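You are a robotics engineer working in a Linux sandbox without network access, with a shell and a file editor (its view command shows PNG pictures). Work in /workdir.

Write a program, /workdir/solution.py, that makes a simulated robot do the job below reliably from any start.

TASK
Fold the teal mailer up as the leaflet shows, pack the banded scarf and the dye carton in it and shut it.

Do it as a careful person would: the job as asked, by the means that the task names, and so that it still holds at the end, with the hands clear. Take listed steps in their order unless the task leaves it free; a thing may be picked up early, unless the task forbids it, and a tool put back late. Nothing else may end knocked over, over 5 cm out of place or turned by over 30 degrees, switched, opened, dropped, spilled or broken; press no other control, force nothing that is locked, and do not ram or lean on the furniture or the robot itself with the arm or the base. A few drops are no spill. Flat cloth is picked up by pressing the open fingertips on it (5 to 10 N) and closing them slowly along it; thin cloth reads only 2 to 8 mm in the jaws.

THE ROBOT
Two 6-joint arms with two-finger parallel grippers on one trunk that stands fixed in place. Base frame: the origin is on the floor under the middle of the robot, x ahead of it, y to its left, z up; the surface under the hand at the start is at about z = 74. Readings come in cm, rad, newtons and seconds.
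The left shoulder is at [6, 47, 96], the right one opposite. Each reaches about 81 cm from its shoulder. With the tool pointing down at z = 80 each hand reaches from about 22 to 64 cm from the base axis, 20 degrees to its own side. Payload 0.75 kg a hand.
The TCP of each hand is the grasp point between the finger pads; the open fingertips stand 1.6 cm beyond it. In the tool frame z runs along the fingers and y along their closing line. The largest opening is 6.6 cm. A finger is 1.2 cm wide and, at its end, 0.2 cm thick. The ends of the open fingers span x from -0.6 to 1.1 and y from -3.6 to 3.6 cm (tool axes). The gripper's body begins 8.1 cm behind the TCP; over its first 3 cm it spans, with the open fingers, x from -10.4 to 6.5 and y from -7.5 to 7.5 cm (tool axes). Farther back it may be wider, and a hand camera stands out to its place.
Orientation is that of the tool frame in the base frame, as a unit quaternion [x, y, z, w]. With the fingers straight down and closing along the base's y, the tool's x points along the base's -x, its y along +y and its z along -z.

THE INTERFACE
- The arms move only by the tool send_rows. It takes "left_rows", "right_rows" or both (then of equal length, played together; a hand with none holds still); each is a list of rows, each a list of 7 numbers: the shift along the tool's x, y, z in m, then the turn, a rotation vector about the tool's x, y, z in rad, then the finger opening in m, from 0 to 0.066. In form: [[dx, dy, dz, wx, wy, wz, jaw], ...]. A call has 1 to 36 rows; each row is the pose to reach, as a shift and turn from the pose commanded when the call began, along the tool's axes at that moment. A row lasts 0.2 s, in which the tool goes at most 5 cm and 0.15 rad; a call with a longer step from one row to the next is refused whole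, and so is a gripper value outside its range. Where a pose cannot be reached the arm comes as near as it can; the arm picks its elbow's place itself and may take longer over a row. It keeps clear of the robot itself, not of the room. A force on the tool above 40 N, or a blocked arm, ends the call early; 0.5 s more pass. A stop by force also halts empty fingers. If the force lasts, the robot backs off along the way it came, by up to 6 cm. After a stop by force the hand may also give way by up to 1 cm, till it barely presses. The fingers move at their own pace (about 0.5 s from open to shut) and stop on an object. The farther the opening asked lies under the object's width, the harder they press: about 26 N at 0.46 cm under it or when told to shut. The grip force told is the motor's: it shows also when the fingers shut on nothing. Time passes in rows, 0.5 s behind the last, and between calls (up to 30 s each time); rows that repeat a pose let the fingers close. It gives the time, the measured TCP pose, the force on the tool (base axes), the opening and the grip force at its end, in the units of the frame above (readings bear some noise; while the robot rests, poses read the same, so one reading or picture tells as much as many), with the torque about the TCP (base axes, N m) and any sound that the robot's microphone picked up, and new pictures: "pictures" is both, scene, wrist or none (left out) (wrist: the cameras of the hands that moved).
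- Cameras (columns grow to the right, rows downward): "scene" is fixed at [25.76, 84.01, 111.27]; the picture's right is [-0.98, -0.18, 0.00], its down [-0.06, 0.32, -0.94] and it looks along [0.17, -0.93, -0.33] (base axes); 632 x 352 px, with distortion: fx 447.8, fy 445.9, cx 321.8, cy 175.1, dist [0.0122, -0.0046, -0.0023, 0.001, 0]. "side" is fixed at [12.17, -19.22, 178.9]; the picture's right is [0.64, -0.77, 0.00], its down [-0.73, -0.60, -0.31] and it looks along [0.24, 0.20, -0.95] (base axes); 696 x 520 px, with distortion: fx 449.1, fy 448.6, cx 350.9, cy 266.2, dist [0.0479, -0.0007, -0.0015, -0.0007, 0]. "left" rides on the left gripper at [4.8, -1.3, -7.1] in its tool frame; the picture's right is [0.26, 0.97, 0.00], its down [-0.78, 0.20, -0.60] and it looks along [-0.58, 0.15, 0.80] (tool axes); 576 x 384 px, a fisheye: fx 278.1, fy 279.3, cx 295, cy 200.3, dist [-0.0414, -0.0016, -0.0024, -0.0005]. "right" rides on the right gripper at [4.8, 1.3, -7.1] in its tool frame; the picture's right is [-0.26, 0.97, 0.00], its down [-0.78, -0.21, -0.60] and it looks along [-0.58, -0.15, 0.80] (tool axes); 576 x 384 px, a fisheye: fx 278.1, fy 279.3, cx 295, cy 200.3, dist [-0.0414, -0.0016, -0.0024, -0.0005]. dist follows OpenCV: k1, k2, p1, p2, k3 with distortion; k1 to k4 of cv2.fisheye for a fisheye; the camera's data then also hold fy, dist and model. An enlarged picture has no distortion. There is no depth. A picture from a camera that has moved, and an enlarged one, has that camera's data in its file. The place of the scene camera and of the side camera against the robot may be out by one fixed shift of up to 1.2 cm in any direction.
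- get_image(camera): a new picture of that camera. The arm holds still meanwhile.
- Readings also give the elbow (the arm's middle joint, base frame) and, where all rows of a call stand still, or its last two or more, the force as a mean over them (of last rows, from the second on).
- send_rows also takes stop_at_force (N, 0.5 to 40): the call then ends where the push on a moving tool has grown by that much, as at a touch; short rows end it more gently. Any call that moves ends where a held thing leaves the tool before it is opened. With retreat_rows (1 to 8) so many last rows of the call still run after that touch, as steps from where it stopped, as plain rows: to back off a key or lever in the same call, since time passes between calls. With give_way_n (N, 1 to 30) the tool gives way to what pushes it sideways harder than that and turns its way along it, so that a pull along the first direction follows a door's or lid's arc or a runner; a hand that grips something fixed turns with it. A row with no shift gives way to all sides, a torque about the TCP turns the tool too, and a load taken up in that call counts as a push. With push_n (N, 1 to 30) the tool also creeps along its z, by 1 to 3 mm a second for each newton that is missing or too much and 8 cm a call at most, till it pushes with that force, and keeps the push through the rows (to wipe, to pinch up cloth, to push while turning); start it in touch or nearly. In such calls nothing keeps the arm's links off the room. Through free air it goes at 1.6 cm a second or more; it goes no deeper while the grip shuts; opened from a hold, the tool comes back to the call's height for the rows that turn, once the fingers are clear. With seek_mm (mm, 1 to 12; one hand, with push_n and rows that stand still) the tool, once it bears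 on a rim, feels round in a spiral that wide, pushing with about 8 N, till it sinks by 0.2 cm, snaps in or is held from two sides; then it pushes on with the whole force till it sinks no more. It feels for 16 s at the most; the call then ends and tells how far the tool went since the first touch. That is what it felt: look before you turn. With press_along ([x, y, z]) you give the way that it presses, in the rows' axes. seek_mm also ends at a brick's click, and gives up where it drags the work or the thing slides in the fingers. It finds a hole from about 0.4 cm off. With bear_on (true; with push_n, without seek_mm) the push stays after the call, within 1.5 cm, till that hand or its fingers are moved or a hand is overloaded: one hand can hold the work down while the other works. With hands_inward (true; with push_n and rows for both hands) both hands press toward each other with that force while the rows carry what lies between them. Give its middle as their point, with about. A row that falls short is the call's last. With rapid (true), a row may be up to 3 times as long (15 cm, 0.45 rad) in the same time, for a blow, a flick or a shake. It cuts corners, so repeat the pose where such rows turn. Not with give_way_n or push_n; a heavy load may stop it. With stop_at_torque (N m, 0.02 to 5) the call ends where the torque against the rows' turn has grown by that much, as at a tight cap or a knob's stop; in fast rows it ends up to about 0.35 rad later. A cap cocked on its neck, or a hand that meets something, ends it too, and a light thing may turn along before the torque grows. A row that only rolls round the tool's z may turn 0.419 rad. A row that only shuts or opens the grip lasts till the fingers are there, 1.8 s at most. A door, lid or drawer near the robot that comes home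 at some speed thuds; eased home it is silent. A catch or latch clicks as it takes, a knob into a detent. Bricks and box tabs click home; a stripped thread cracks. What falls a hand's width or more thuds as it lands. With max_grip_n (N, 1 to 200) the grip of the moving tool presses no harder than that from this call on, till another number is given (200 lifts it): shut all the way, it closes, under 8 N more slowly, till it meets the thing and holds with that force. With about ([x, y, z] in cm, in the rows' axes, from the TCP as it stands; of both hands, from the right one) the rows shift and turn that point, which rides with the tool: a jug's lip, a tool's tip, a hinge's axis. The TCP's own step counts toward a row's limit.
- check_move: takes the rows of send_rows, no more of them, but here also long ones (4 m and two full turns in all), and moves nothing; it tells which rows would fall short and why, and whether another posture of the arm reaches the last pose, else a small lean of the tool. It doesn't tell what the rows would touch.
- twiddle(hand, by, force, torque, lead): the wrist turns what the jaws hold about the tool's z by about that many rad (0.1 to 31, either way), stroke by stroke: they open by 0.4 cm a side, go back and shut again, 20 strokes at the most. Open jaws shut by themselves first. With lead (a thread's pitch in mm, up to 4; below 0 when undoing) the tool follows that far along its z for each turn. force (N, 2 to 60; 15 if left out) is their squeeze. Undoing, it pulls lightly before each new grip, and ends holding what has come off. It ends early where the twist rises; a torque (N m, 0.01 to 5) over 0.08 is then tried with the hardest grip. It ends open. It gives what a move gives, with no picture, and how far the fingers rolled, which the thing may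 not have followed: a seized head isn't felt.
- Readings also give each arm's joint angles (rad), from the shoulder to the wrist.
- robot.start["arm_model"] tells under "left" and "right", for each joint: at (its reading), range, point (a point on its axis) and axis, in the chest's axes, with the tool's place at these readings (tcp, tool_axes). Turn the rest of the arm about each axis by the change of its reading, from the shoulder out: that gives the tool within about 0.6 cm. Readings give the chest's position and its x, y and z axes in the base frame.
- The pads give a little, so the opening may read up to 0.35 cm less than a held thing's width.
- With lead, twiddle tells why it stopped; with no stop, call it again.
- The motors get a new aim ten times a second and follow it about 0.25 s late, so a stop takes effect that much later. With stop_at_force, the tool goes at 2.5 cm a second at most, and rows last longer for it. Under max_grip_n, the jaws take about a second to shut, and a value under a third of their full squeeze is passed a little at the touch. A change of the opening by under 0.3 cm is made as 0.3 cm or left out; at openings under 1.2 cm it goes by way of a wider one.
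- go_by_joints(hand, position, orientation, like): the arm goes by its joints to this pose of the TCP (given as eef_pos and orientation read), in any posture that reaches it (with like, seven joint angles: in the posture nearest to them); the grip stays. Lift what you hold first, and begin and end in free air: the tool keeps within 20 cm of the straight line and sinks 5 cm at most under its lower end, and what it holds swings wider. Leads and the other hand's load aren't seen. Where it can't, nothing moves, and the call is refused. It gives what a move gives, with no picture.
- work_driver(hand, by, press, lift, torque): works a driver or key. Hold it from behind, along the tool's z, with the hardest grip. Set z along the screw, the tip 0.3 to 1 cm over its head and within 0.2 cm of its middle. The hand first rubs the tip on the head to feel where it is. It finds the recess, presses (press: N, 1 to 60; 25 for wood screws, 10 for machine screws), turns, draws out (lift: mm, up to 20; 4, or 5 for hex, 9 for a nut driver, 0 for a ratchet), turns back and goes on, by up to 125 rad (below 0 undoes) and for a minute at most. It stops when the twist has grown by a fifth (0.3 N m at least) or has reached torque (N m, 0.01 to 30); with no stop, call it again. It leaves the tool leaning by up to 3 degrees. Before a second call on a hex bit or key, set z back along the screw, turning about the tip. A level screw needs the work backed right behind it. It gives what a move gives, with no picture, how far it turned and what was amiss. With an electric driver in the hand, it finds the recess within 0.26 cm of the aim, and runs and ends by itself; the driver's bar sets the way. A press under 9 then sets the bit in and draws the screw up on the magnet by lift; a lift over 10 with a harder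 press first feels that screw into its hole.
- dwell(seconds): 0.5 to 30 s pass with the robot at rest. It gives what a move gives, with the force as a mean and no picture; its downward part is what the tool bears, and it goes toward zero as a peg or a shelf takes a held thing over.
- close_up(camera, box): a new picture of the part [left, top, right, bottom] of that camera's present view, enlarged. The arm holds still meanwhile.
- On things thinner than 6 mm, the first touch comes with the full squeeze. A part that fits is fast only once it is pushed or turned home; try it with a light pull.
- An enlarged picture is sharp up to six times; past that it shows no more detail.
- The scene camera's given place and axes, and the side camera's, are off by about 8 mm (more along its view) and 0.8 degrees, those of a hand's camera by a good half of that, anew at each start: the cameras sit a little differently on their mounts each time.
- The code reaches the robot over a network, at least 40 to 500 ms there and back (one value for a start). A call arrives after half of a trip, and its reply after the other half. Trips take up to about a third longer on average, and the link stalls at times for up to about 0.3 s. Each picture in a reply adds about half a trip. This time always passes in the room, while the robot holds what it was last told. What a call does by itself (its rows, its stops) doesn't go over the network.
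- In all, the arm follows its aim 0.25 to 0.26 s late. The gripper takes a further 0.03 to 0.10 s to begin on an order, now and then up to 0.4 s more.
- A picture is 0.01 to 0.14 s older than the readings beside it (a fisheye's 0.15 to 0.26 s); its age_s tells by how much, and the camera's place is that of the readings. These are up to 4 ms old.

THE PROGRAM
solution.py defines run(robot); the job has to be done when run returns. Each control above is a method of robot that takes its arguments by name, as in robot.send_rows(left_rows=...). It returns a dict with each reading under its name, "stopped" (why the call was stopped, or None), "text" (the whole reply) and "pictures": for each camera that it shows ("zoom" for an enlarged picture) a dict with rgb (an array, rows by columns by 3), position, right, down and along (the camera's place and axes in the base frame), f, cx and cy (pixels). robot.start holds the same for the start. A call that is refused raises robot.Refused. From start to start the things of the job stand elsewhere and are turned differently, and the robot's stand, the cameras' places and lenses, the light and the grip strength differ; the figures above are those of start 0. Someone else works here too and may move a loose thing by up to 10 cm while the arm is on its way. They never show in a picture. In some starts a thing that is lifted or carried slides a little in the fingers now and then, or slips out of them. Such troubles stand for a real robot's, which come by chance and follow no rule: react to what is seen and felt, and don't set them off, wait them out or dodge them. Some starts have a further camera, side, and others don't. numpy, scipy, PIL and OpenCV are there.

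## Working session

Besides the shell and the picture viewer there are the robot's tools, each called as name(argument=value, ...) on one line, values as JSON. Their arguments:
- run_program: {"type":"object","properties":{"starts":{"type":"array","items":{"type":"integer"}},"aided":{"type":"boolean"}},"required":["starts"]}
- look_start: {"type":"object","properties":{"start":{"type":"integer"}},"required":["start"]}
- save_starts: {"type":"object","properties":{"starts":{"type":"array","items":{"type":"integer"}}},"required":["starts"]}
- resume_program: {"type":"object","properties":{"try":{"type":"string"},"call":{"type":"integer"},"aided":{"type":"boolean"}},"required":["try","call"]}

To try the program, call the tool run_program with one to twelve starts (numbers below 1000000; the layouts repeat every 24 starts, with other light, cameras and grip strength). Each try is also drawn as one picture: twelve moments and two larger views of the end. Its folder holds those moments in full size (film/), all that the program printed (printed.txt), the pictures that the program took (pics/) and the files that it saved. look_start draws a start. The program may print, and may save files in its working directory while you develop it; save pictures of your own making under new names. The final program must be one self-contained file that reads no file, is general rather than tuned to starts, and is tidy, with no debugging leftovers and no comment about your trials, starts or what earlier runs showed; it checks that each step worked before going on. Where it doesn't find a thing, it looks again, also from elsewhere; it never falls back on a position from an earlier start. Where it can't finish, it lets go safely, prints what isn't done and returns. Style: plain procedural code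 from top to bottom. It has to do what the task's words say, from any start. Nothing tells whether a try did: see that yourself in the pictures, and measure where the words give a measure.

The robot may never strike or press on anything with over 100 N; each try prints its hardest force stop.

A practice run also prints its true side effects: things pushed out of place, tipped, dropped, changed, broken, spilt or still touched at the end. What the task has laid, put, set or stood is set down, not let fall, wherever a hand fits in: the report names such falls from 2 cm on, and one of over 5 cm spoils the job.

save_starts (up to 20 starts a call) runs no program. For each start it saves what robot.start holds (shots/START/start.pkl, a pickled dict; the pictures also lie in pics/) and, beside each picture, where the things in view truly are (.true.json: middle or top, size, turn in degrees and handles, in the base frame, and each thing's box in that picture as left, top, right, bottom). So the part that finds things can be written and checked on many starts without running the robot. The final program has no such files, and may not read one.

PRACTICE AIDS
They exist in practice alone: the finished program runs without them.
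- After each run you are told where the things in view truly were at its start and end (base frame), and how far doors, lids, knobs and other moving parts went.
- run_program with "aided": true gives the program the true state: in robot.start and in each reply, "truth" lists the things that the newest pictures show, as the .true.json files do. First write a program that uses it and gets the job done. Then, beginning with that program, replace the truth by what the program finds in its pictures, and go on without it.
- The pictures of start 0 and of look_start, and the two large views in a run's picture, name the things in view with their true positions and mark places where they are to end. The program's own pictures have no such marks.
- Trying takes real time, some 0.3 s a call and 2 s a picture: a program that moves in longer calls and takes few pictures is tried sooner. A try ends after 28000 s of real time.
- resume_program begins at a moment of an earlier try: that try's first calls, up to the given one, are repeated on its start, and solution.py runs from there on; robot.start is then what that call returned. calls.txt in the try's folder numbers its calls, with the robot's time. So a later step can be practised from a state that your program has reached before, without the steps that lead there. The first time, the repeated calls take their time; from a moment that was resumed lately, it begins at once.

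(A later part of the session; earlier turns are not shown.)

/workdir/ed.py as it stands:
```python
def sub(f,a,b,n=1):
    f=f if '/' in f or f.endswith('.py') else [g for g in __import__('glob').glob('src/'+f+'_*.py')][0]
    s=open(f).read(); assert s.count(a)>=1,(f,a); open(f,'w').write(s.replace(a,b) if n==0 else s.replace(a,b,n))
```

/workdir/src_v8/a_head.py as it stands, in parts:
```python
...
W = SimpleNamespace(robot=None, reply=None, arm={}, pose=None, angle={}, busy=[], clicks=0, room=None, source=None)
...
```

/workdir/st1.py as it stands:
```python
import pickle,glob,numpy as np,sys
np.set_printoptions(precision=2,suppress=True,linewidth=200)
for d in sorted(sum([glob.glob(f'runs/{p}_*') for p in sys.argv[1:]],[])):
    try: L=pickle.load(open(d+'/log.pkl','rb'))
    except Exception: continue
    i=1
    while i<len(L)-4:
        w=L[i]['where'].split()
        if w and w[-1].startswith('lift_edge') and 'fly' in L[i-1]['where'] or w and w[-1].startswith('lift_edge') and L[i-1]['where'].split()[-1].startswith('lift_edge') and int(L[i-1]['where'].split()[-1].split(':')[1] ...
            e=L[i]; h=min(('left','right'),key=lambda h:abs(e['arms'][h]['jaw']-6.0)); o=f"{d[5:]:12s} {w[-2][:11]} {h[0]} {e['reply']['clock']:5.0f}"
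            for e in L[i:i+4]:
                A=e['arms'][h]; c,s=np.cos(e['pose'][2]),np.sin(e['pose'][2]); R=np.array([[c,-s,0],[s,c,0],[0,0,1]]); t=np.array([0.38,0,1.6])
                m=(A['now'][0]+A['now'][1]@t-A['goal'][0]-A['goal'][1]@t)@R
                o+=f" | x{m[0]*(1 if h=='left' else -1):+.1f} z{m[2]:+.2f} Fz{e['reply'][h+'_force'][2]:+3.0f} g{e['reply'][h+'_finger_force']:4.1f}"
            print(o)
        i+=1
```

View /workdir/pics/t.png

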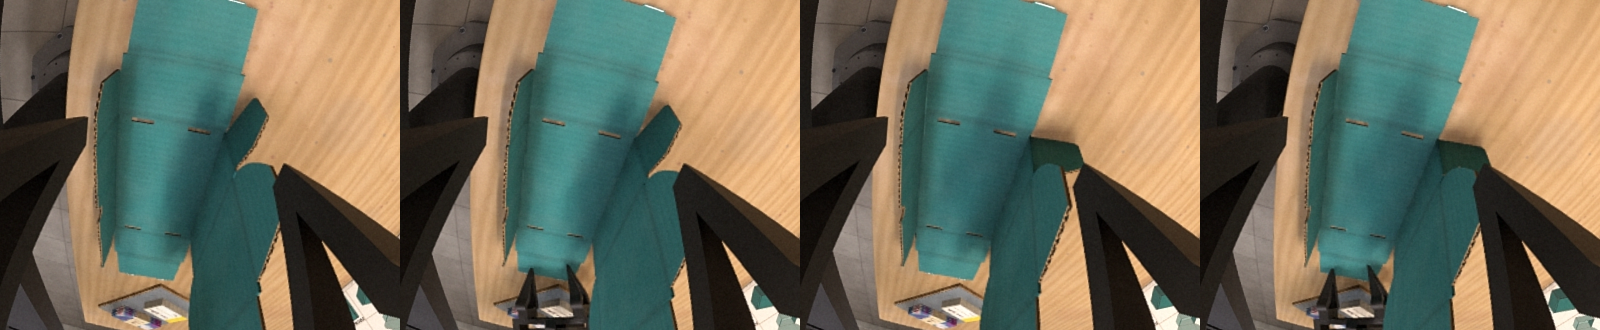

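```bash
cd /workdir; cat > /tmp/e.py <<'EOF'
from ed import sub
sub('f','''    angle = min(W.angle["back"], 75) - 8
''','''    angle = min(W.angle["back"] + 1.2 * min(W.angle["left back ear"], 0), 75) - 8      # clear behind the ear's tip
''')
EOF
PYTHONPATH=. python3 /tmp/e.py
cat > rep.py <<'EOF'
"""python3 rep.py PREFIX... : steps that were done more than once, with the state after each"""
import sys,glob,re,collections
for p in sys.argv[1:]:
  for d in sorted(glob.glob(f'runs/{p}_*')):
    L=open(d+'/log.txt').read().replace('step/','').split('\n'); c=collections.Counter()
    for l in L:
        m=re.search(r'(\w+)/look_while_held',l)
        if m: c[m[1]]+=1
    N=dict(loosen_ear=2,raise_wall=2,fold_ear=4,lift_side=2,latch_side=2,pack=2,fold_wing=2)
    print(d[5:],' '.join(f'{k}x{v}' for k,v in c.items() if v>N.get(k,1)),'slides',sum(' slide ' in l for l in L),'blocked',sum('BLOCKED' in l for l in L))
EOF
python3 rep.py 077 079 082; python3 st1.py 082 | awk '{print}' | cut -c1-160 | grep side
```

```text
077_start36 crease_back_wallx2 slides 4 blocked 0
077_start37  slides 3 blocked 0
077_start38 crease_back_wallx2 latch_sidex4 slides 3 blocked 0
077_start39  slides 5 blocked 0
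077_start40 crease_back_wallx2 slides 5 blocked 2
077_start41  slides 10 blocked 0
077_start42  slides 4 blocked 0
077_start43  slides 0 blocked 0
077_start44  slides 5 blocked 0
077_start45 crease_back_wallx2 slides 3 blocked 0
077_start46 crease_back_wallx2 slides 9 blocked 1
077_start47  slides 9 blocked 0
079_start48  slides 4 blocked 0
079_start49 crease_back_wallx2 slides 6 blocked 0
079_start50 crease_back_wallx2 slides 3 blocked 0
079_start51 crease_back_wallx2 slides 5 blocked 0
079_start52 crease_back_wallx2 lift_sidex3 fold_wingx4 slides 9 blocked 1
079_start53 crease_back_wallx2 slides 4 blocked 0
079_start54 crease_back_wallx2 slides 5 blocked 0
079_start55 crease_back_wallx2 slides 5 blocked 0
079_start56  slides 3 blocked 0
079_start57 crease_back_wallx2 fold_wingx3 slides 7 blocked 1
079_start58 crease_front_wallx2 crease_back_wallx2 lift_sidex5 slides 5 blocked 4
079_start59 crease_back_wallx2 slides 6 blocked 1
082_start60  slides 4 blocked 0
082_start61 crease_back_wallx2 slides 4 blocked 0
082_start62 crease_back_wallx2 slides 2 blocked 2
082_start63  slides 3 blocked 0
082_start64 crease_back_wallx2 slides 1 blocked 1
082_start65 fold_wingx4 slides 7 blocked 0
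082_start66  slides 4 blocked 0
082_start67 crease_back_wallx2 slides 6 blocked 0
082_start68 crease_back_wallx2 fold_wingx3 slides 4 blocked 0
082_start69  slides 5 blocked 0
082_start70 crease_back_wallx2 packx3 slides 9 blocked 3
082_start71  slides 6 blocked 0
082_start60  loosen_side r   606 | x-0.0 z-0.10 Fz +4 g 0.1 | x-0.2 z+0.10 Fz+10 g 7.6 | x-0.3 z-0.61 Fz -7 g 6.5 | x-0.7 z-0.18 Fz +3 g 2.4
082_start60  loosen_side l   767 | x-0.0 z+0.04 Fz +4 g 0.0 | x-0.1 z+0.04 Fz+11 g 6.6 | x-0.2 z-0.55 Fz -8 g 6.2 | x-0.2 z-0.60 Fz -4 g 1.1
082_start61  loosen_side r   684 | x+0.0 z-0.01 Fz +3 g 0.0 | x-0.2 z-0.02 Fz+10 g 6.6 | x-0.2 z-0.41 Fz -7 g 6.5 | x-0.3 z+0.06 Fz +2 g 1.8
082_start61  loosen_side l   848 | x-0.2 z-0.12 Fz +5 g 0.2 | x-0.1 z-0.06 Fz+11 g 7.0 | x-0.2 z-0.33 Fz -8 g 5.4 | x-0.2 z-0.40 Fz -5 g 0.8
082_start62  loosen_side r   697 | x+0.0 z-0.14 Fz +4 g 0.1 | x-0.3 z-0.07 Fz +4 g 5.6 | x-0.3 z-0.24 Fz -8 g 6.1 | x-0.5 z-0.08 Fz +1 g 2.3
082_start62  loosen_side l   827 | x-0.2 z-0.22 Fz +4 g 0.1 | x-0.1 z-0.07 Fz +8 g 6.0 | x-0.2 z-0.38 Fz -7 g 5.6 | x-0.3 z-0.33 Fz -3 g 1.1
082_start63  loosen_side r   640 | x-0.1 z-0.07 Fz +4 g 0.0 | x-0.1 z+0.02 Fz+11 g 7.3 | x-0.2 z-0.45 Fz -7 g 7.3 | x-0.5 z-0.11 Fz +2 g 2.4
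082_start63  loosen_side l   776 | x-0.0 z-0.07 Fz +4 g 0.1 | x-0.1 z+0.06 Fz+10 g 6.1 | x-0.3 z-0.42 Fz -8 g 5.4 | x-0.4 z-0.06 Fz +2 g 1.3
082_start65  loosen_side r   689 | x-0.1 z-0.03 Fz +4 g 0.1 | x-0.2 z-0.13 Fz +7 g 6.5 | x-0.3 z-0.39 Fz -8 g 5.2 | x-0.5 z-0.04 Fz +3 g 1.8
082_start65  loosen_side l   854 | x-0.2 z-0.02 Fz +5 g 0.0 | x-0.0 z-0.09 Fz+11 g 5.8 | x-0.1 z-0.39 Fz -9 g 5.5 | x-0.4 z-0.53 Fz -6 g 0.5
082_start66  loosen_side r   604 | x+0.1 z+0.05 Fz +4 g 0.1 | x-0.2 z-0.09 Fz +8 g 6.6 | x-0.2 z-0.52 Fz -6 g 6.5 | x-0.3 z-0.03 Fz +5 g 2.1
082_start66  loosen_side l   763 | x-0.0 z-0.11 Fz +5 g 0.1 | x-0.1 z+0.01 Fz+10 g 7.0 | x-0.1 z-0.30 Fz -8 g 5.8 | x-0.2 z+0.03 Fz +4 g 1.5
082_start67  loosen_side r   706 | x-0.1 z-0.20 Fz +3 g 0.0 | x-0.1 z-0.00 Fz +9 g 7.6 | x-0.3 z-0.22 Fz -7 g 5.3 | x-0.4 z+0.03 Fz +2 g 1.5
082_start67  loosen_side l   900 | x-0.1 z-0.06 Fz +5 g 0.1 | x-0.0 z-0.06 Fz+10 g 5.5 | x-0.1 z-0.21 Fz -7 g 5.8 | x-0.1 z-0.31 Fz -4 g 0.8
082_start68  loosen_side r   750 | x+0.1 z+0.02 Fz +4 g 0.2 | x-0.1 z-0.05 Fz +7 g 5.4 | x-0.2 z-0.50 Fz -7 g 5.0 | x-0.3 z-0.07 Fz +4 g 1.9
082_start68  loosen_side l   928 | x-0.2 z-0.10 Fz +5 g 0.1 | x-0.2 z-0.02 Fz+15 g 8.2 | x-0.2 z-0.39 Fz -8 g 5.5 | x-0.3 z-0.46 Fz -4 g 0.7
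082_start69  loosen_side r   648 | x-0.1 z+0.02 Fz +4 g 0.1 | x-0.1 z-0.02 Fz +6 g 5.7 | x-0.3 z-0.59 Fz -7 g 6.5 | x-0.5 z-0.05 Fz +4 g 2.2
082_start69  loosen_side l   815 | x+0.0 z+0.03 Fz +4 g 0.1 | x-0.1 z-0.00 Fz+10 g 6.7 | x-0.2 z-0.42 Fz -8 g 5.5 | x-0.5 z-0.20 Fz +6 g 2.8
082_start70  loosen_side r   771 | x-0.1 z+0.03 Fz +4 g 0.1 | x+0.0 z-0.03 Fz+10 g 6.7 | x-0.1 z-0.30 Fz -7 g 4.7 | x-0.5 z-0.35 Fz +2 g 1.9
082_start70  loosen_side l   962 | x-0.1 z-0.00 Fz +3 g 0.1 | x-0.1 z-0.09 Fz +9 g 7.8 | x-0.2 z-0.51 Fz -9 g 5.4 | x-0.4 z-0.54 Fz -5 g 1.5
082_start71  loosen_side r   619 | x+0.1 z+0.02 Fz +4 g 0.0 | x-0.2 z+0.01 Fz +5 g 6.4 | x-0.3 z-0.37 Fz -7 g 4.9 | x-0.4 z+0.04 Fz +2 g 1.3
082_start71  loosen_side l   803 | x-0.1 z+0.06 Fz +6 g 0.1 | x-0.1 z+0.01 Fz+10 g 6.9 | x-0.1 z-0.34 Fz -8 g 4.8 | x-0.4 z-0.47 Fz -3 g 0.9
```

```bash
cd /workdir; sed 's/step\///' runs/082_start68/log.txt | grep -v look_while_held | cut -c1-150 | tail -32; sed 's/step\///' runs/082_start65/log.txt | grep -v look_while_held | cut -c1-150 | grep -A1 slide; sed 's/step\///' runs/082_start70/log.txt | grep -v look_while_held | cut -c1-150 | grep -A1 slide | tail -22
```

```text
[620] fold_ears (37.4,6.1,-89) rbe=100
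[673] fold_ears (37.5,6.1,-89) rfe=101
[726] fold_ears (37.5,6.1,-88) front=89 back=91
[726] STATE fold_ears real 1098
[796] fold_sides (37.8,6.1,-88) ro=35 rt=5 ri=23
[846]   TEXT fold_sides/latch_side/squeeze_side heard: click, click
[874] fold_sides (38.0,5.7,-88) ro=90 rt=90 ri=90 rfe=90 rbe=90
[874] slide (38.0,5.7,-88) > (36.5,6.0,-80) goal (36.5,6.0,-80)
[904] fold_sides/stage (36.8,5.8,-81) 
[975] fold_sides (36.9,5.9,-80) lo=32 lt=4 li=24
[1025]   TEXT fold_sides/latch_side/squeeze_side heard: click, click
[1054] fold_sides (37.1,6.1,-80) lo=90 lt=90 li=90 lfe=90 lbe=90
[1054] STATE fold_sides real 1532
[1065] pack_goods/pack/seek_thing/find_thing banded scarf in mailer [39.9  -3.72  3.13] moved [-0.43  0.36  0.63] ERR  grip 6.38
[1065] slide (37.1,6.1,-80) > (36.5,6.0,-88) goal (36.5,6.0,-88)
[1090] pack_goods/pack/stage (36.4,5.9,-87) 
[1111] pack_goods/pack/take_thing/find_thing banded scarf in mailer [40.34  2.64  2.63] moved [-0.2   0.11  0.13] ERR  grip 6.61
[1138] pack_goods/pack/put_thing banded scarf in mailer [ 0.73 -3.07  9.45] moved [ 0.02  0.   -0.01] ERR  grip 5.36
[1164] pack_goods/pack (36.5,5.9,-87) 
[1164] pack_goods/pack/find_thing banded scarf in mailer [ 0.24 -0.44  2.31] moved [ 0.34 -0.12 -0.19] ERR  grip 6.57
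[1176] pack_goods/pack/seek_thing/find_thing dye carton in mailer [40.09 11.86  2.95] moved [-0.24  0.41  0.45] ERR  grip 6.57
[1198] pack_goods/pack/take_thing/find_thing dye carton in mailer [40.41 12.35  2.62] moved [ 0.   -0.08  0.12] ERR  grip 6.57
[1223] pack_goods/pack/put_thing dye carton in mailer [ 0.62 -3.06  9.64] moved [-0.01  0.07  0.05] ERR  grip 5.09
[1248] pack_goods/pack (36.5,5.9,-87) 
[1248] pack_goods/pack/find_thing dye carton in mailer [-0.47 -0.52  2.85] moved [-0.    2.38  0.35] ERR  grip 6.38
[1248] STATE pack_goods real 1875
[1316] shut_box (36.6,6.1,-88) ro=83 rt=77 rw=64
[1385] shut_box (36.5,6.1,-88) ro=89 rw=92
[1454] shut_box (36.2,6.2,-86) lw=91
[1511] shut_box (36.2,6.1,-86) tuck=57
[1570] shut_box (36.2,6.1,94) lid=89 tuck=69
[1570] STATE shut_box real 2435
[32] slide (39.8,9.1,-62) > (36.5,6.0,-90) goal (36.5,6.0,-90)
[56] get_ready/stage (41.0,7.2,-75) 
[56] slide (41.0,7.2,-75) > (36.5,6.0,-90) goal (36.5,6.0,-90)
[79] get_ready/stage (39.4,6.4,-82) 
[79] slide (39.4,6.4,-82) > (36.5,6.0,-90) goal (36.5,6.0,-90)
[100] get_ready/stage (37.7,6.1,-87) 
[100] slide (37.7,6.1,-87) > (36.5,6.0,-90) goal (36.5,6.0,-90)
[119] get_ready/stage (37.2,6.2,-88) 
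--
[337] slide (38.8,6.6,-91) > (36.5,6.0,-90) goal (36.5,6.0,-90)
[357] raise_walls/stage (37.3,6.3,-90) 
--
[806] slide (37.7,6.0,-87) > (36.5,6.0,-80) goal (36.5,6.0,-80)
[834] fold_sides/stage (37.0,6.0,-80) 
--
[982] slide (37.6,6.6,-80) > (36.5,6.0,-88) goal (36.5,6.0,-88)
[1006] pack_goods/pack/stage (36.5,5.9,-87) 
[53] slide (37.0,19.1,-56) > (36.5,11.0,-90) goal (36.5,11.0,-90)
[63]   TEXT get_ready/stage/drag_blank stopped in row 11 (left hand): the force on the tool passed its limit at 40 N (the readings are from after the 
--
[78] slide (36.9,18.0,-57) > (36.5,11.0,-90) goal (36.5,11.0,-90)
[104] get_ready/stage (42.8,12.1,-68) 
[104] slide (42.8,12.1,-68) > (36.5,11.0,-90) goal (36.5,11.0,-90)
[129] get_ready/stage (37.4,11.0,-88) 
--
[298] slide (38.4,11.3,-87) > (36.5,11.0,-90) goal (36.5,11.0,-90)
[319] raise_walls/stage (37.5,11.2,-89) 
--
[362] slide (38.4,11.4,-91) > (36.5,11.0,-90) goal (36.5,11.0,-90)
[382] raise_walls/stage (37.3,11.1,-91) 
--
[814] slide (37.3,11.6,-87) > (36.5,6.0,-90) goal (36.5,6.0,-90)
[841] fold_sides/stage (36.8,5.9,-90) 
--
[913] slide (37.2,5.9,-90) > (36.5,6.0,-80) goal (36.5,6.0,-80)
[941] fold_sides/stage (36.6,6.1,-81) 
--
[1088] slide (36.8,6.3,-81) > (36.5,6.0,-88) goal (36.5,6.0,-88)
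[1110] pack_goods/pack/stage (36.3,5.9,-88) 
```

```bash
cd /workdir; ls; wc -l src/*.py; cat build.sh; cat exp/e57.py
```

```text
an1.py
an10.py
an11.py
an12.py
an13.py
an2.py
an3.py
an4.py
an5.py
an6.py
an7.py
an8.py
an9.py
build.sh
cal20.pkl
chk.py
d1.py
d2.py
dry.py
ed.py
ends.py
exp
feas.py
fing.py
fmap.py
g1.py
geo0.py
kin.py
last.sh
lay.py
ld.py
lg.py
lib0.py
map0.py
mkstate.py
model.py
mos.py
mt.py
o1.txt
o2.txt
outl.py
p1.py
p2.py
p3.py
p4.py
p5.py
p6.py
pics
plan.py
poses.pkl
q6.py
rc.py
rect0.py
rep.py
rm.py
runs
shots
smoke.py
solution.py
sq.py
src
src_v1
src_v2
src_v3
src_v4
src_v5
src_v6
src_v7
src_v8
st0.py
st1.py
st2.py
start0
summ.py
t1.py
t2.py
t3.py
t4.py
t5.py
t6.py
t7.py
t8.py
t9.py
tf.py
tk.py
truth0.pkl
   82 src/a_head.py
  217 src/b_arm.py
  115 src/c_model.py
  168 src/d_cal.py
  160 src/e_track.py
  471 src/f_fold.py
  151 src/g_stage.py
   62 src/h_find.py
  118 src/i_pack.py
  102 src/w_run.py
   89 src/x_dev.py
 1735 total
#!/bin/bash
# usage: build.sh exp.py
cd /workdir; cat src/[a-w]_*.py src/x_dev.py $1 > solution.py; python3 -c "import ast;ast.parse(open('solution.py').read())"
def _saving(f):
    def step(*a):
        f(*a); save_state(f.__name__)
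    return step
get_ready, raise_walls, fold_ears, fold_sides, pack_goods, shut_box = map(_saving, (get_ready, raise_walls, fold_ears, fold_sides, pack_goods, shut_box))
_run = run
def run(robot):
    try: _run(robot); print('clock', W.reply['clock'])
    except Exception as e: print('ERR', repr(e)[:100]); say('ERR', traceback.format_exc())
    finally: pickle.dump(LOOKS, open('looks.pkl', 'wb')); pickle.dump(LOG, open('log.pkl', 'wb'))
```

```bash
cd /workdir; cat src/a_head.py src/b_arm.py
```

```text
"""Folds a roll-end tuck-top mailer, packs a scarf and a dye carton in it and shuts it. Lengths are in cm."""
import re
from collections import namedtuple
from contextlib import suppress
from types import SimpleNamespace

import cv2
import numpy as np
from scipy.ndimage import map_coordinates
from scipy.optimize import least_squares, lsq_linear, minimize
from scipy.spatial.transform import Rotation

HANDS = ("left", "right")
SIDE = {"left": -1, "right": 1}
OTHER = {"left": "right", "right": "left"}
TABLE = 74.0
UP = np.array([0.0, 0.0, 1.0])
OPEN = 6.6
SETTING = 10.0      # seconds for which a fold is held, so that the crease sets
UPRIGHT = 87.0      # degrees from which a wall counts as upright

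# What the program knows: the arms, the mailer's pose (x, y, yaw) and crease angles, and the free room on the table.
W = SimpleNamespace(robot=None, reply=None, arm={}, pose=None, angle={}, busy=[], clicks=0, room=None, source=None)


# ---------------------------------------------------------------- geometry

def unit(v):
    v = np.asarray(v, float)
    return v / np.linalg.norm(v)


def turn(v):
    """Rotation matrix of a rotation vector."""
    a = np.sqrt(v[0] * v[0] + v[1] * v[1] + v[2] * v[2])
    if a < 1e-12:
        return np.eye(3)
    k = np.array([[0, -v[2], v[1]], [v[2], 0, -v[0]], [-v[1], v[0], 0]]) / a
    return np.eye(3) + np.sin(a) * k + (1 - np.cos(a)) * k @ k


def turn_of(matrix):
    return Rotation.from_matrix(matrix).as_rotvec()


def about(axis, degrees):
    return turn(unit(axis) * np.radians(degrees))


def project(cam, points):
    d = (np.asarray(points) - cam["position"]) @ cam["R"]
    x, y, z = d[..., 0], d[..., 1], d[..., 2]
    k = cam.get("dist", np.zeros(5))
    if cam.get("model") == "fisheye":
        r = np.hypot(x, y) + 1e-9
        t = np.arctan2(r, z)
        t2 = np.minimum(t, 1.6) ** 2
        s = t * (1 + t2 * (k[0] + t2 * (k[1] + t2 * (k[2] + t2 * k[3])))) / r
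        u, v = x * s, y * s
    else:
        z = np.maximum(z, 1e-3)
        x, y = x / z, y / z
        r2 = np.minimum(x * x + y * y, 2)
        s = 1 + r2 * (k[0] + r2 * (k[1] + r2 * k[4]))
        u = x * s + 2 * k[2] * x * y + k[3] * (r2 + 2 * x * x)
        v = y * s + k[2] * (r2 + 2 * y * y) + 2 * k[3] * x * y
    return np.stack([cam["cx"] + cam["f"] * u, cam["cy"] + cam.get("fy", cam["f"]) * v], -1)


def camera_of(picture):
    u, _, vt = np.linalg.svd(np.array([picture["right"], picture["down"], picture["along"]], float).T)
    return dict(picture, R=u @ vt, position=np.array(picture["position"], float))


def nudged(cam, d):
    return dict(cam, position=cam["position"] + d[:3], R=turn(d[3:]) @ cam["R"])


def sample(image, uv):
    return map_coordinates(image, [uv[..., 1], uv[..., 0]], order=1, mode="nearest")


# ---------------------------------------------------------------- the arms

JOINTS = [0, 1, 3, 4, 5, 6]
STIFFNESS = np.array([120.0, 115.0, 170.0, 30.0, 60.0, 8.0])
LIMITS = np.radians([[-170, -100, 16, -150, 12, -171], [170, 67, 172, 150, 122, 130]])
LEAD = np.array([[-3, -45, -12, -1, -4, -4], [3, -5, 3, 5, 4, 4]]) / 1000

Pose = namedtuple("Pose", "p rot jaw force finger", defaults=(np.zeros(3), 0))


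class Stuck(Exception):
    """The job cannot go on."""


class Blocked(Exception):
    """A move was cut short."""


def make_arm(start, hand):
    model = start["arm_model"][hand]
    chest = np.array(start["chest position"], float).round(1)
    axes = np.array(model["axis"])[JOINTS]
    pose = np.array(start[hand + "_eef_pos"]), Rotation.from_quat(start[hand + "_orientation"]).as_matrix()
    return SimpleNamespace(
        q0=np.array(model["at"])[JOINTS], point=np.array(model["point"])[JOINTS] + chest,
        axis=axes / np.linalg.norm(axes, axis=1)[:, None],
        tcp=np.array(model["tcp"]) + chest, tool=Rotation.from_matrix(np.array(model["tool_axes"]).T).as_matrix(),
        q=np.array(start[hand + "_joint angles"])[JOINTS], offset=np.zeros(6), lead=LEAD.copy(), way=np.full(6, 0.5),
        force=np.zeros(3), lost=True, jaw=OPEN, mount=(None, None, -1), goal=pose, command=pose)


def forward(arm, q):
    """TCP position, tool axes, Jacobian and joint places at the joint angles q."""
    rot, shift, axes, points = np.eye(3), np.zeros(3), [], []
    for i in range(6):
        axes.append(rot @ arm.axis[i])
        points.append(rot @ arm.point[i] + shift)
        step = turn(arm.axis[i] * (q[i] - arm.q0[i]))
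        shift = shift + rot @ (arm.point[i] - step @ arm.point[i])
        rot = rot @ step
    p, axes, points = rot @ arm.tcp + shift, np.array(axes), np.array(points)
    return p, rot @ arm.tool, np.vstack([np.cross(axes, p - points).T, axes.T]), points


def fingertip(jaw, finger):
    """A fingertip in the tool frame. Finger 0 is the middle of both."""
    return np.array([0.38, finger * (jaw / 2 + 0.1), 1.6])


def inverse(arm, p, rot, q, tip=np.zeros(3)):
    """Joint angles that put the tip in its place; at a joint's limit the tool's turn gives way. Also both misses."""
    q, weight = np.clip(q, *LIMITS), np.array([3.0, 3.0, 1.0])[:, None] * rot.T
    for k in range(80):
        p1, r1, jac, _ = forward(arm, q)
        miss = np.r_[p - p1 + (rot - r1) @ tip, weight @ turn_of(rot @ r1.T)]
        jac = np.vstack([jac[:3] + np.cross(jac[3:].T, r1 @ tip).T, weight @ jac[3:]])
        damping = 0.1 + 0.15 * max(0, k - 10)
        d = np.linalg.solve(jac.T @ jac + damping ** 2 * np.eye(6), jac.T @ miss)
        if (q + d < LIMITS[0]).any() or (q + d > LIMITS[1]).any():
            d = lsq_linear(np.vstack([jac, damping * np.eye(6)]), np.r_[miss, np.zeros(6)], tuple(LIMITS - q), "bvls").x
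        if np.abs(d).max() < 5e-5:
            break
        q = q + d * min(1, 0.25 / np.abs(d).max())
    return q, np.linalg.norm(miss[:3]), np.degrees(np.linalg.norm(turn_of(rot @ r1.T)))


def tool_pose(hand):
    arm = W.arm[hand]
    return forward(arm, arm.q + arm.offset)[:2]


def take_readings(reply):
    W.reply = reply
    W.clicks += sum(line.count("click") for line in reply["text"].split("\n") if line.startswith("heard"))
    for hand, arm in W.arm.items():
        arm.q = np.array(reply[hand + "_joint angles"])[JOINTS]


def densify(arm, path, speed, spin):
    """Poses one row apart, from the arm's last goal through the path. The working fingertip goes straight."""
    rows, last = [], Pose(*arm.goal, arm.jaw, arm.force)
    for pose in path:
        start, end = (k.p + k.rot @ fingertip(k.jaw, pose.finger) for k in (last, pose))
        w, extra = turn_of(pose.rot @ last.rot.T), pose.force - last.force
        n = int(np.ceil(max(1, np.linalg.norm([pose.p - last.p, end - start, extra / 4], axis=1).max() / speed,
                            np.linalg.norm(w) / spin)))
        for t in np.arange(1, n + 1) / n:
            rot, jaw = turn(w * t) @ last.rot, last.jaw + (pose.jaw - last.jaw) * t
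            rows.append(Pose(start + (end - start) * t - rot @ fingertip(jaw, pose.finger), rot, jaw,
                             last.force + extra * t, pose.finger))
        last = pose
    return rows


def joint_loads(jac):
    """How hard the arm's weight bears on each joint, against a middling reach."""
    return np.array([1, (25 + abs(jac[2, 1])) / 75, (15 + abs(jac[2, 2])) / 45, 1, 1, 1])


def motor_aim(arm, q, way, force):
    """The pose to command so that the soft joints, which trail by sag and friction, stand at q and exert the force."""
    jac = forward(arm, q)[2]
    lead = (arm.lead[0] * (1 - way) + arm.lead[1] * way) * joint_loads(jac)
    return forward(arm, q - arm.offset + lead + jac[:3].T @ force / 100 / STIFFNESS)[:2]


def motor_rows(arm, rows):
    """For each pose: what to command, the jaw, and the goal, force, joints and joint ways that this stands for."""
    last, way, out = inverse(arm, *arm.goal, arm.q + arm.offset)[0], arm.way, []
    for p, rot, jaw, force, finger in rows:
        q, miss, twist = inverse(arm, p, rot, last, fingertip(jaw, finger))
        if miss > 0.3 or twist > 45:
            raise Stuck("a pose is out of the arm's reach")
        last, way = q, np.clip(way + (q - last) / 0.004, 0, 1)
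        out.append((motor_aim(arm, q, way, force), jaw, forward(arm, q)[:2], force, q, way))
    return out


def next_call(plans, first, count):
    """The rows of one call, from step first of the plans on, and the step that each row belongs to."""
    call, steps = {hand + "_rows": [] for hand in plans}, []
    origin = {hand: W.arm[hand].command for hand in plans}
    for k in range(first, count):
        moves = {}
        for hand, rows in plans.items():
            (p0, r0), step = W.arm[hand].command, rows[min(k, len(rows) - 1)]
            moves[hand] = p0, r0, step[0][0] - p0, turn_of(step[0][1] @ r0.T), step
        parts = int(max(max(np.linalg.norm(d) / 4.9, np.linalg.norm(w) / 0.147) for _, _, d, w, _ in moves.values())) + 1
        if len(steps) + parts > 36:
            break
        steps += [k] * parts
        for hand, (p0, r0, d, w, step) in moves.items():
            arm, (p, rot) = W.arm[hand], origin[hand]
            arm.command, arm.jaw, arm.goal, arm.force, _, arm.way = step
            call[hand + "_rows"] += [[*(rot.T @ (p0 + d * t - p) / 100).tolist(), *turn_of(rot.T @ turn(w * t) @ r0).tolist(),
                                      float(np.clip(arm.jaw / 100, 0, 0.066))] for t in np.arange(1, parts + 1) / parts]
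    return call, steps


def play(paths, speed=3.0, spin=0.11, hold=0, free=False, carrying=False, **options):
    """Moves the hands along paths of true poses. In free air the miss at the end refines the motor model."""
    plans = {hand: motor_rows(W.arm[hand], densify(W.arm[hand], path, speed, spin)) for hand, path in paths.items()}
    count, first, W.busy = max(len(rows) for rows in plans.values()) + hold, 0, list(paths)
    while first < count:
        call, steps = next_call(plans, first, count)
        take_readings(W.robot.send_rows(**call, **options))
        first, stop = steps[-1] + 1, W.reply["stopped"]
        if not stop:
            continue
        for arm in W.arm.values():
            arm.command, arm.lost = motor_aim(arm, arm.q + arm.offset, np.full(6, 0.5), np.zeros(3)), True
        if carrying and "right hand" in stop or "left the tool" not in stop:
            for hand, arm in W.arm.items():
                arm.goal, arm.force, arm.way = tool_pose(hand), np.zeros(3), np.full(6, 0.5)
            raise Blocked(stop)
        first = steps[min(int(re.search(r"row (\d+)", stop)[1]), len(steps)) - 1]
        for hand, arm in W.arm.items():
            plans.setdefault(hand, motor_rows(arm, [Pose(*arm.goal, arm.jaw, arm.force)]))
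    for hand in paths if free else ():
        arm, rows = W.arm[hand], plans[hand]
        q = rows[-1][4]
        if np.linalg.norm(tool_pose(hand)[0] - arm.goal[0]) > 1.5:
            arm.lost = True
        if not arm.lost:
            miss = np.clip(q - arm.q - arm.offset, -0.015, 0.015) / joint_loads(forward(arm, q)[2])
            moved = np.abs(q - rows[max(0, len(rows) - 4)][4]) > 0.004
            arm.lead = np.clip(arm.lead + 0.4 * miss * moved * [arm.way == 0, arm.way == 1], LEAD - 0.02, LEAD + 0.02)


def anchor(hand):
    """After a stop the robot's aim is only roughly known. This sets it outright; the hand must be in free air."""
    arm = W.arm[hand]
    take_readings(W.robot.go_by_joints(hand=hand, position=arm.command[0].tolist(), like=W.reply[hand + "_joint angles"],
                                       orientation=Rotation.from_matrix(arm.command[1]).as_quat().tolist()))
    arm.lost = False


def posture(arm, pose):
    """Joint angles for a pose, with the elbow up and the wrist bent downward, and the misses of place and turn."""
    found = []
    for twist, roll in ((0, 0), (0, -2), (1.2, -2), (-1.2, 1), (1.2, 1), (-1.2, -1)):
        found.append(inverse(arm, pose.p, pose.rot, [arm.q[0], 0.2, 1.6, twist, 1.0, roll], fingertip(pose.jaw, pose.finger)))
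        if found[-1][1] < 0.05 and found[-1][2] < 0.5:
            break
    return found[np.argmin([30 * miss + twist + 2 * k for k, (_, miss, twist) in enumerate(found)])]


def flight(hand, *poses):
    """A path through the poses on which the fingertips go straight and the wrist's joints turn evenly."""
    arm, path = W.arm[hand], []
    p0, jaw0 = arm.goal[0], arm.jaw
    q = q0 = inverse(arm, *arm.goal, arm.q + arm.offset)[0]
    for pose in poses:
        q1, miss, twist = posture(arm, pose)
        if miss > 0.3 or twist > 45:
            raise Stuck("a pose is out of the arm's reach")
        p1, r1 = forward(arm, q1)[:2]
        steps = int(np.abs(q1 - q0)[3:].max() / 0.3) + 1
        for t in np.arange(1, steps) / steps:
            q = np.r_[q[:3], (q0 + (q1 - q0) * t)[3:]]
            for _ in range(8):
                p, rot, jac, _ = forward(arm, q)
                q[:3] += np.linalg.solve(jac[:3, :3].T @ jac[:3, :3] + 30 * np.eye(3), jac[:3, :3].T @ (p0 + (p1 - p0) * t - p))
            path.append(Pose(*forward(arm, q)[:2], jaw0 + (pose.jaw - jaw0) * t))
        path.append(Pose(p1, r1, pose.jaw))
        p0, q0, q, jaw0 = p1, q1, q1, pose.jaw
    return path


def fly(**poses):
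    """Moves hands through free air, each through its list of poses."""
    for hand in poses:
        if W.arm[hand].lost and tool_pose(hand)[0][2] > TABLE + 9:
            anchor(hand)
    play({hand: flight(hand, *stops) for hand, stops in poses.items()}, speed=4.0, spin=0.13, free=True)
```

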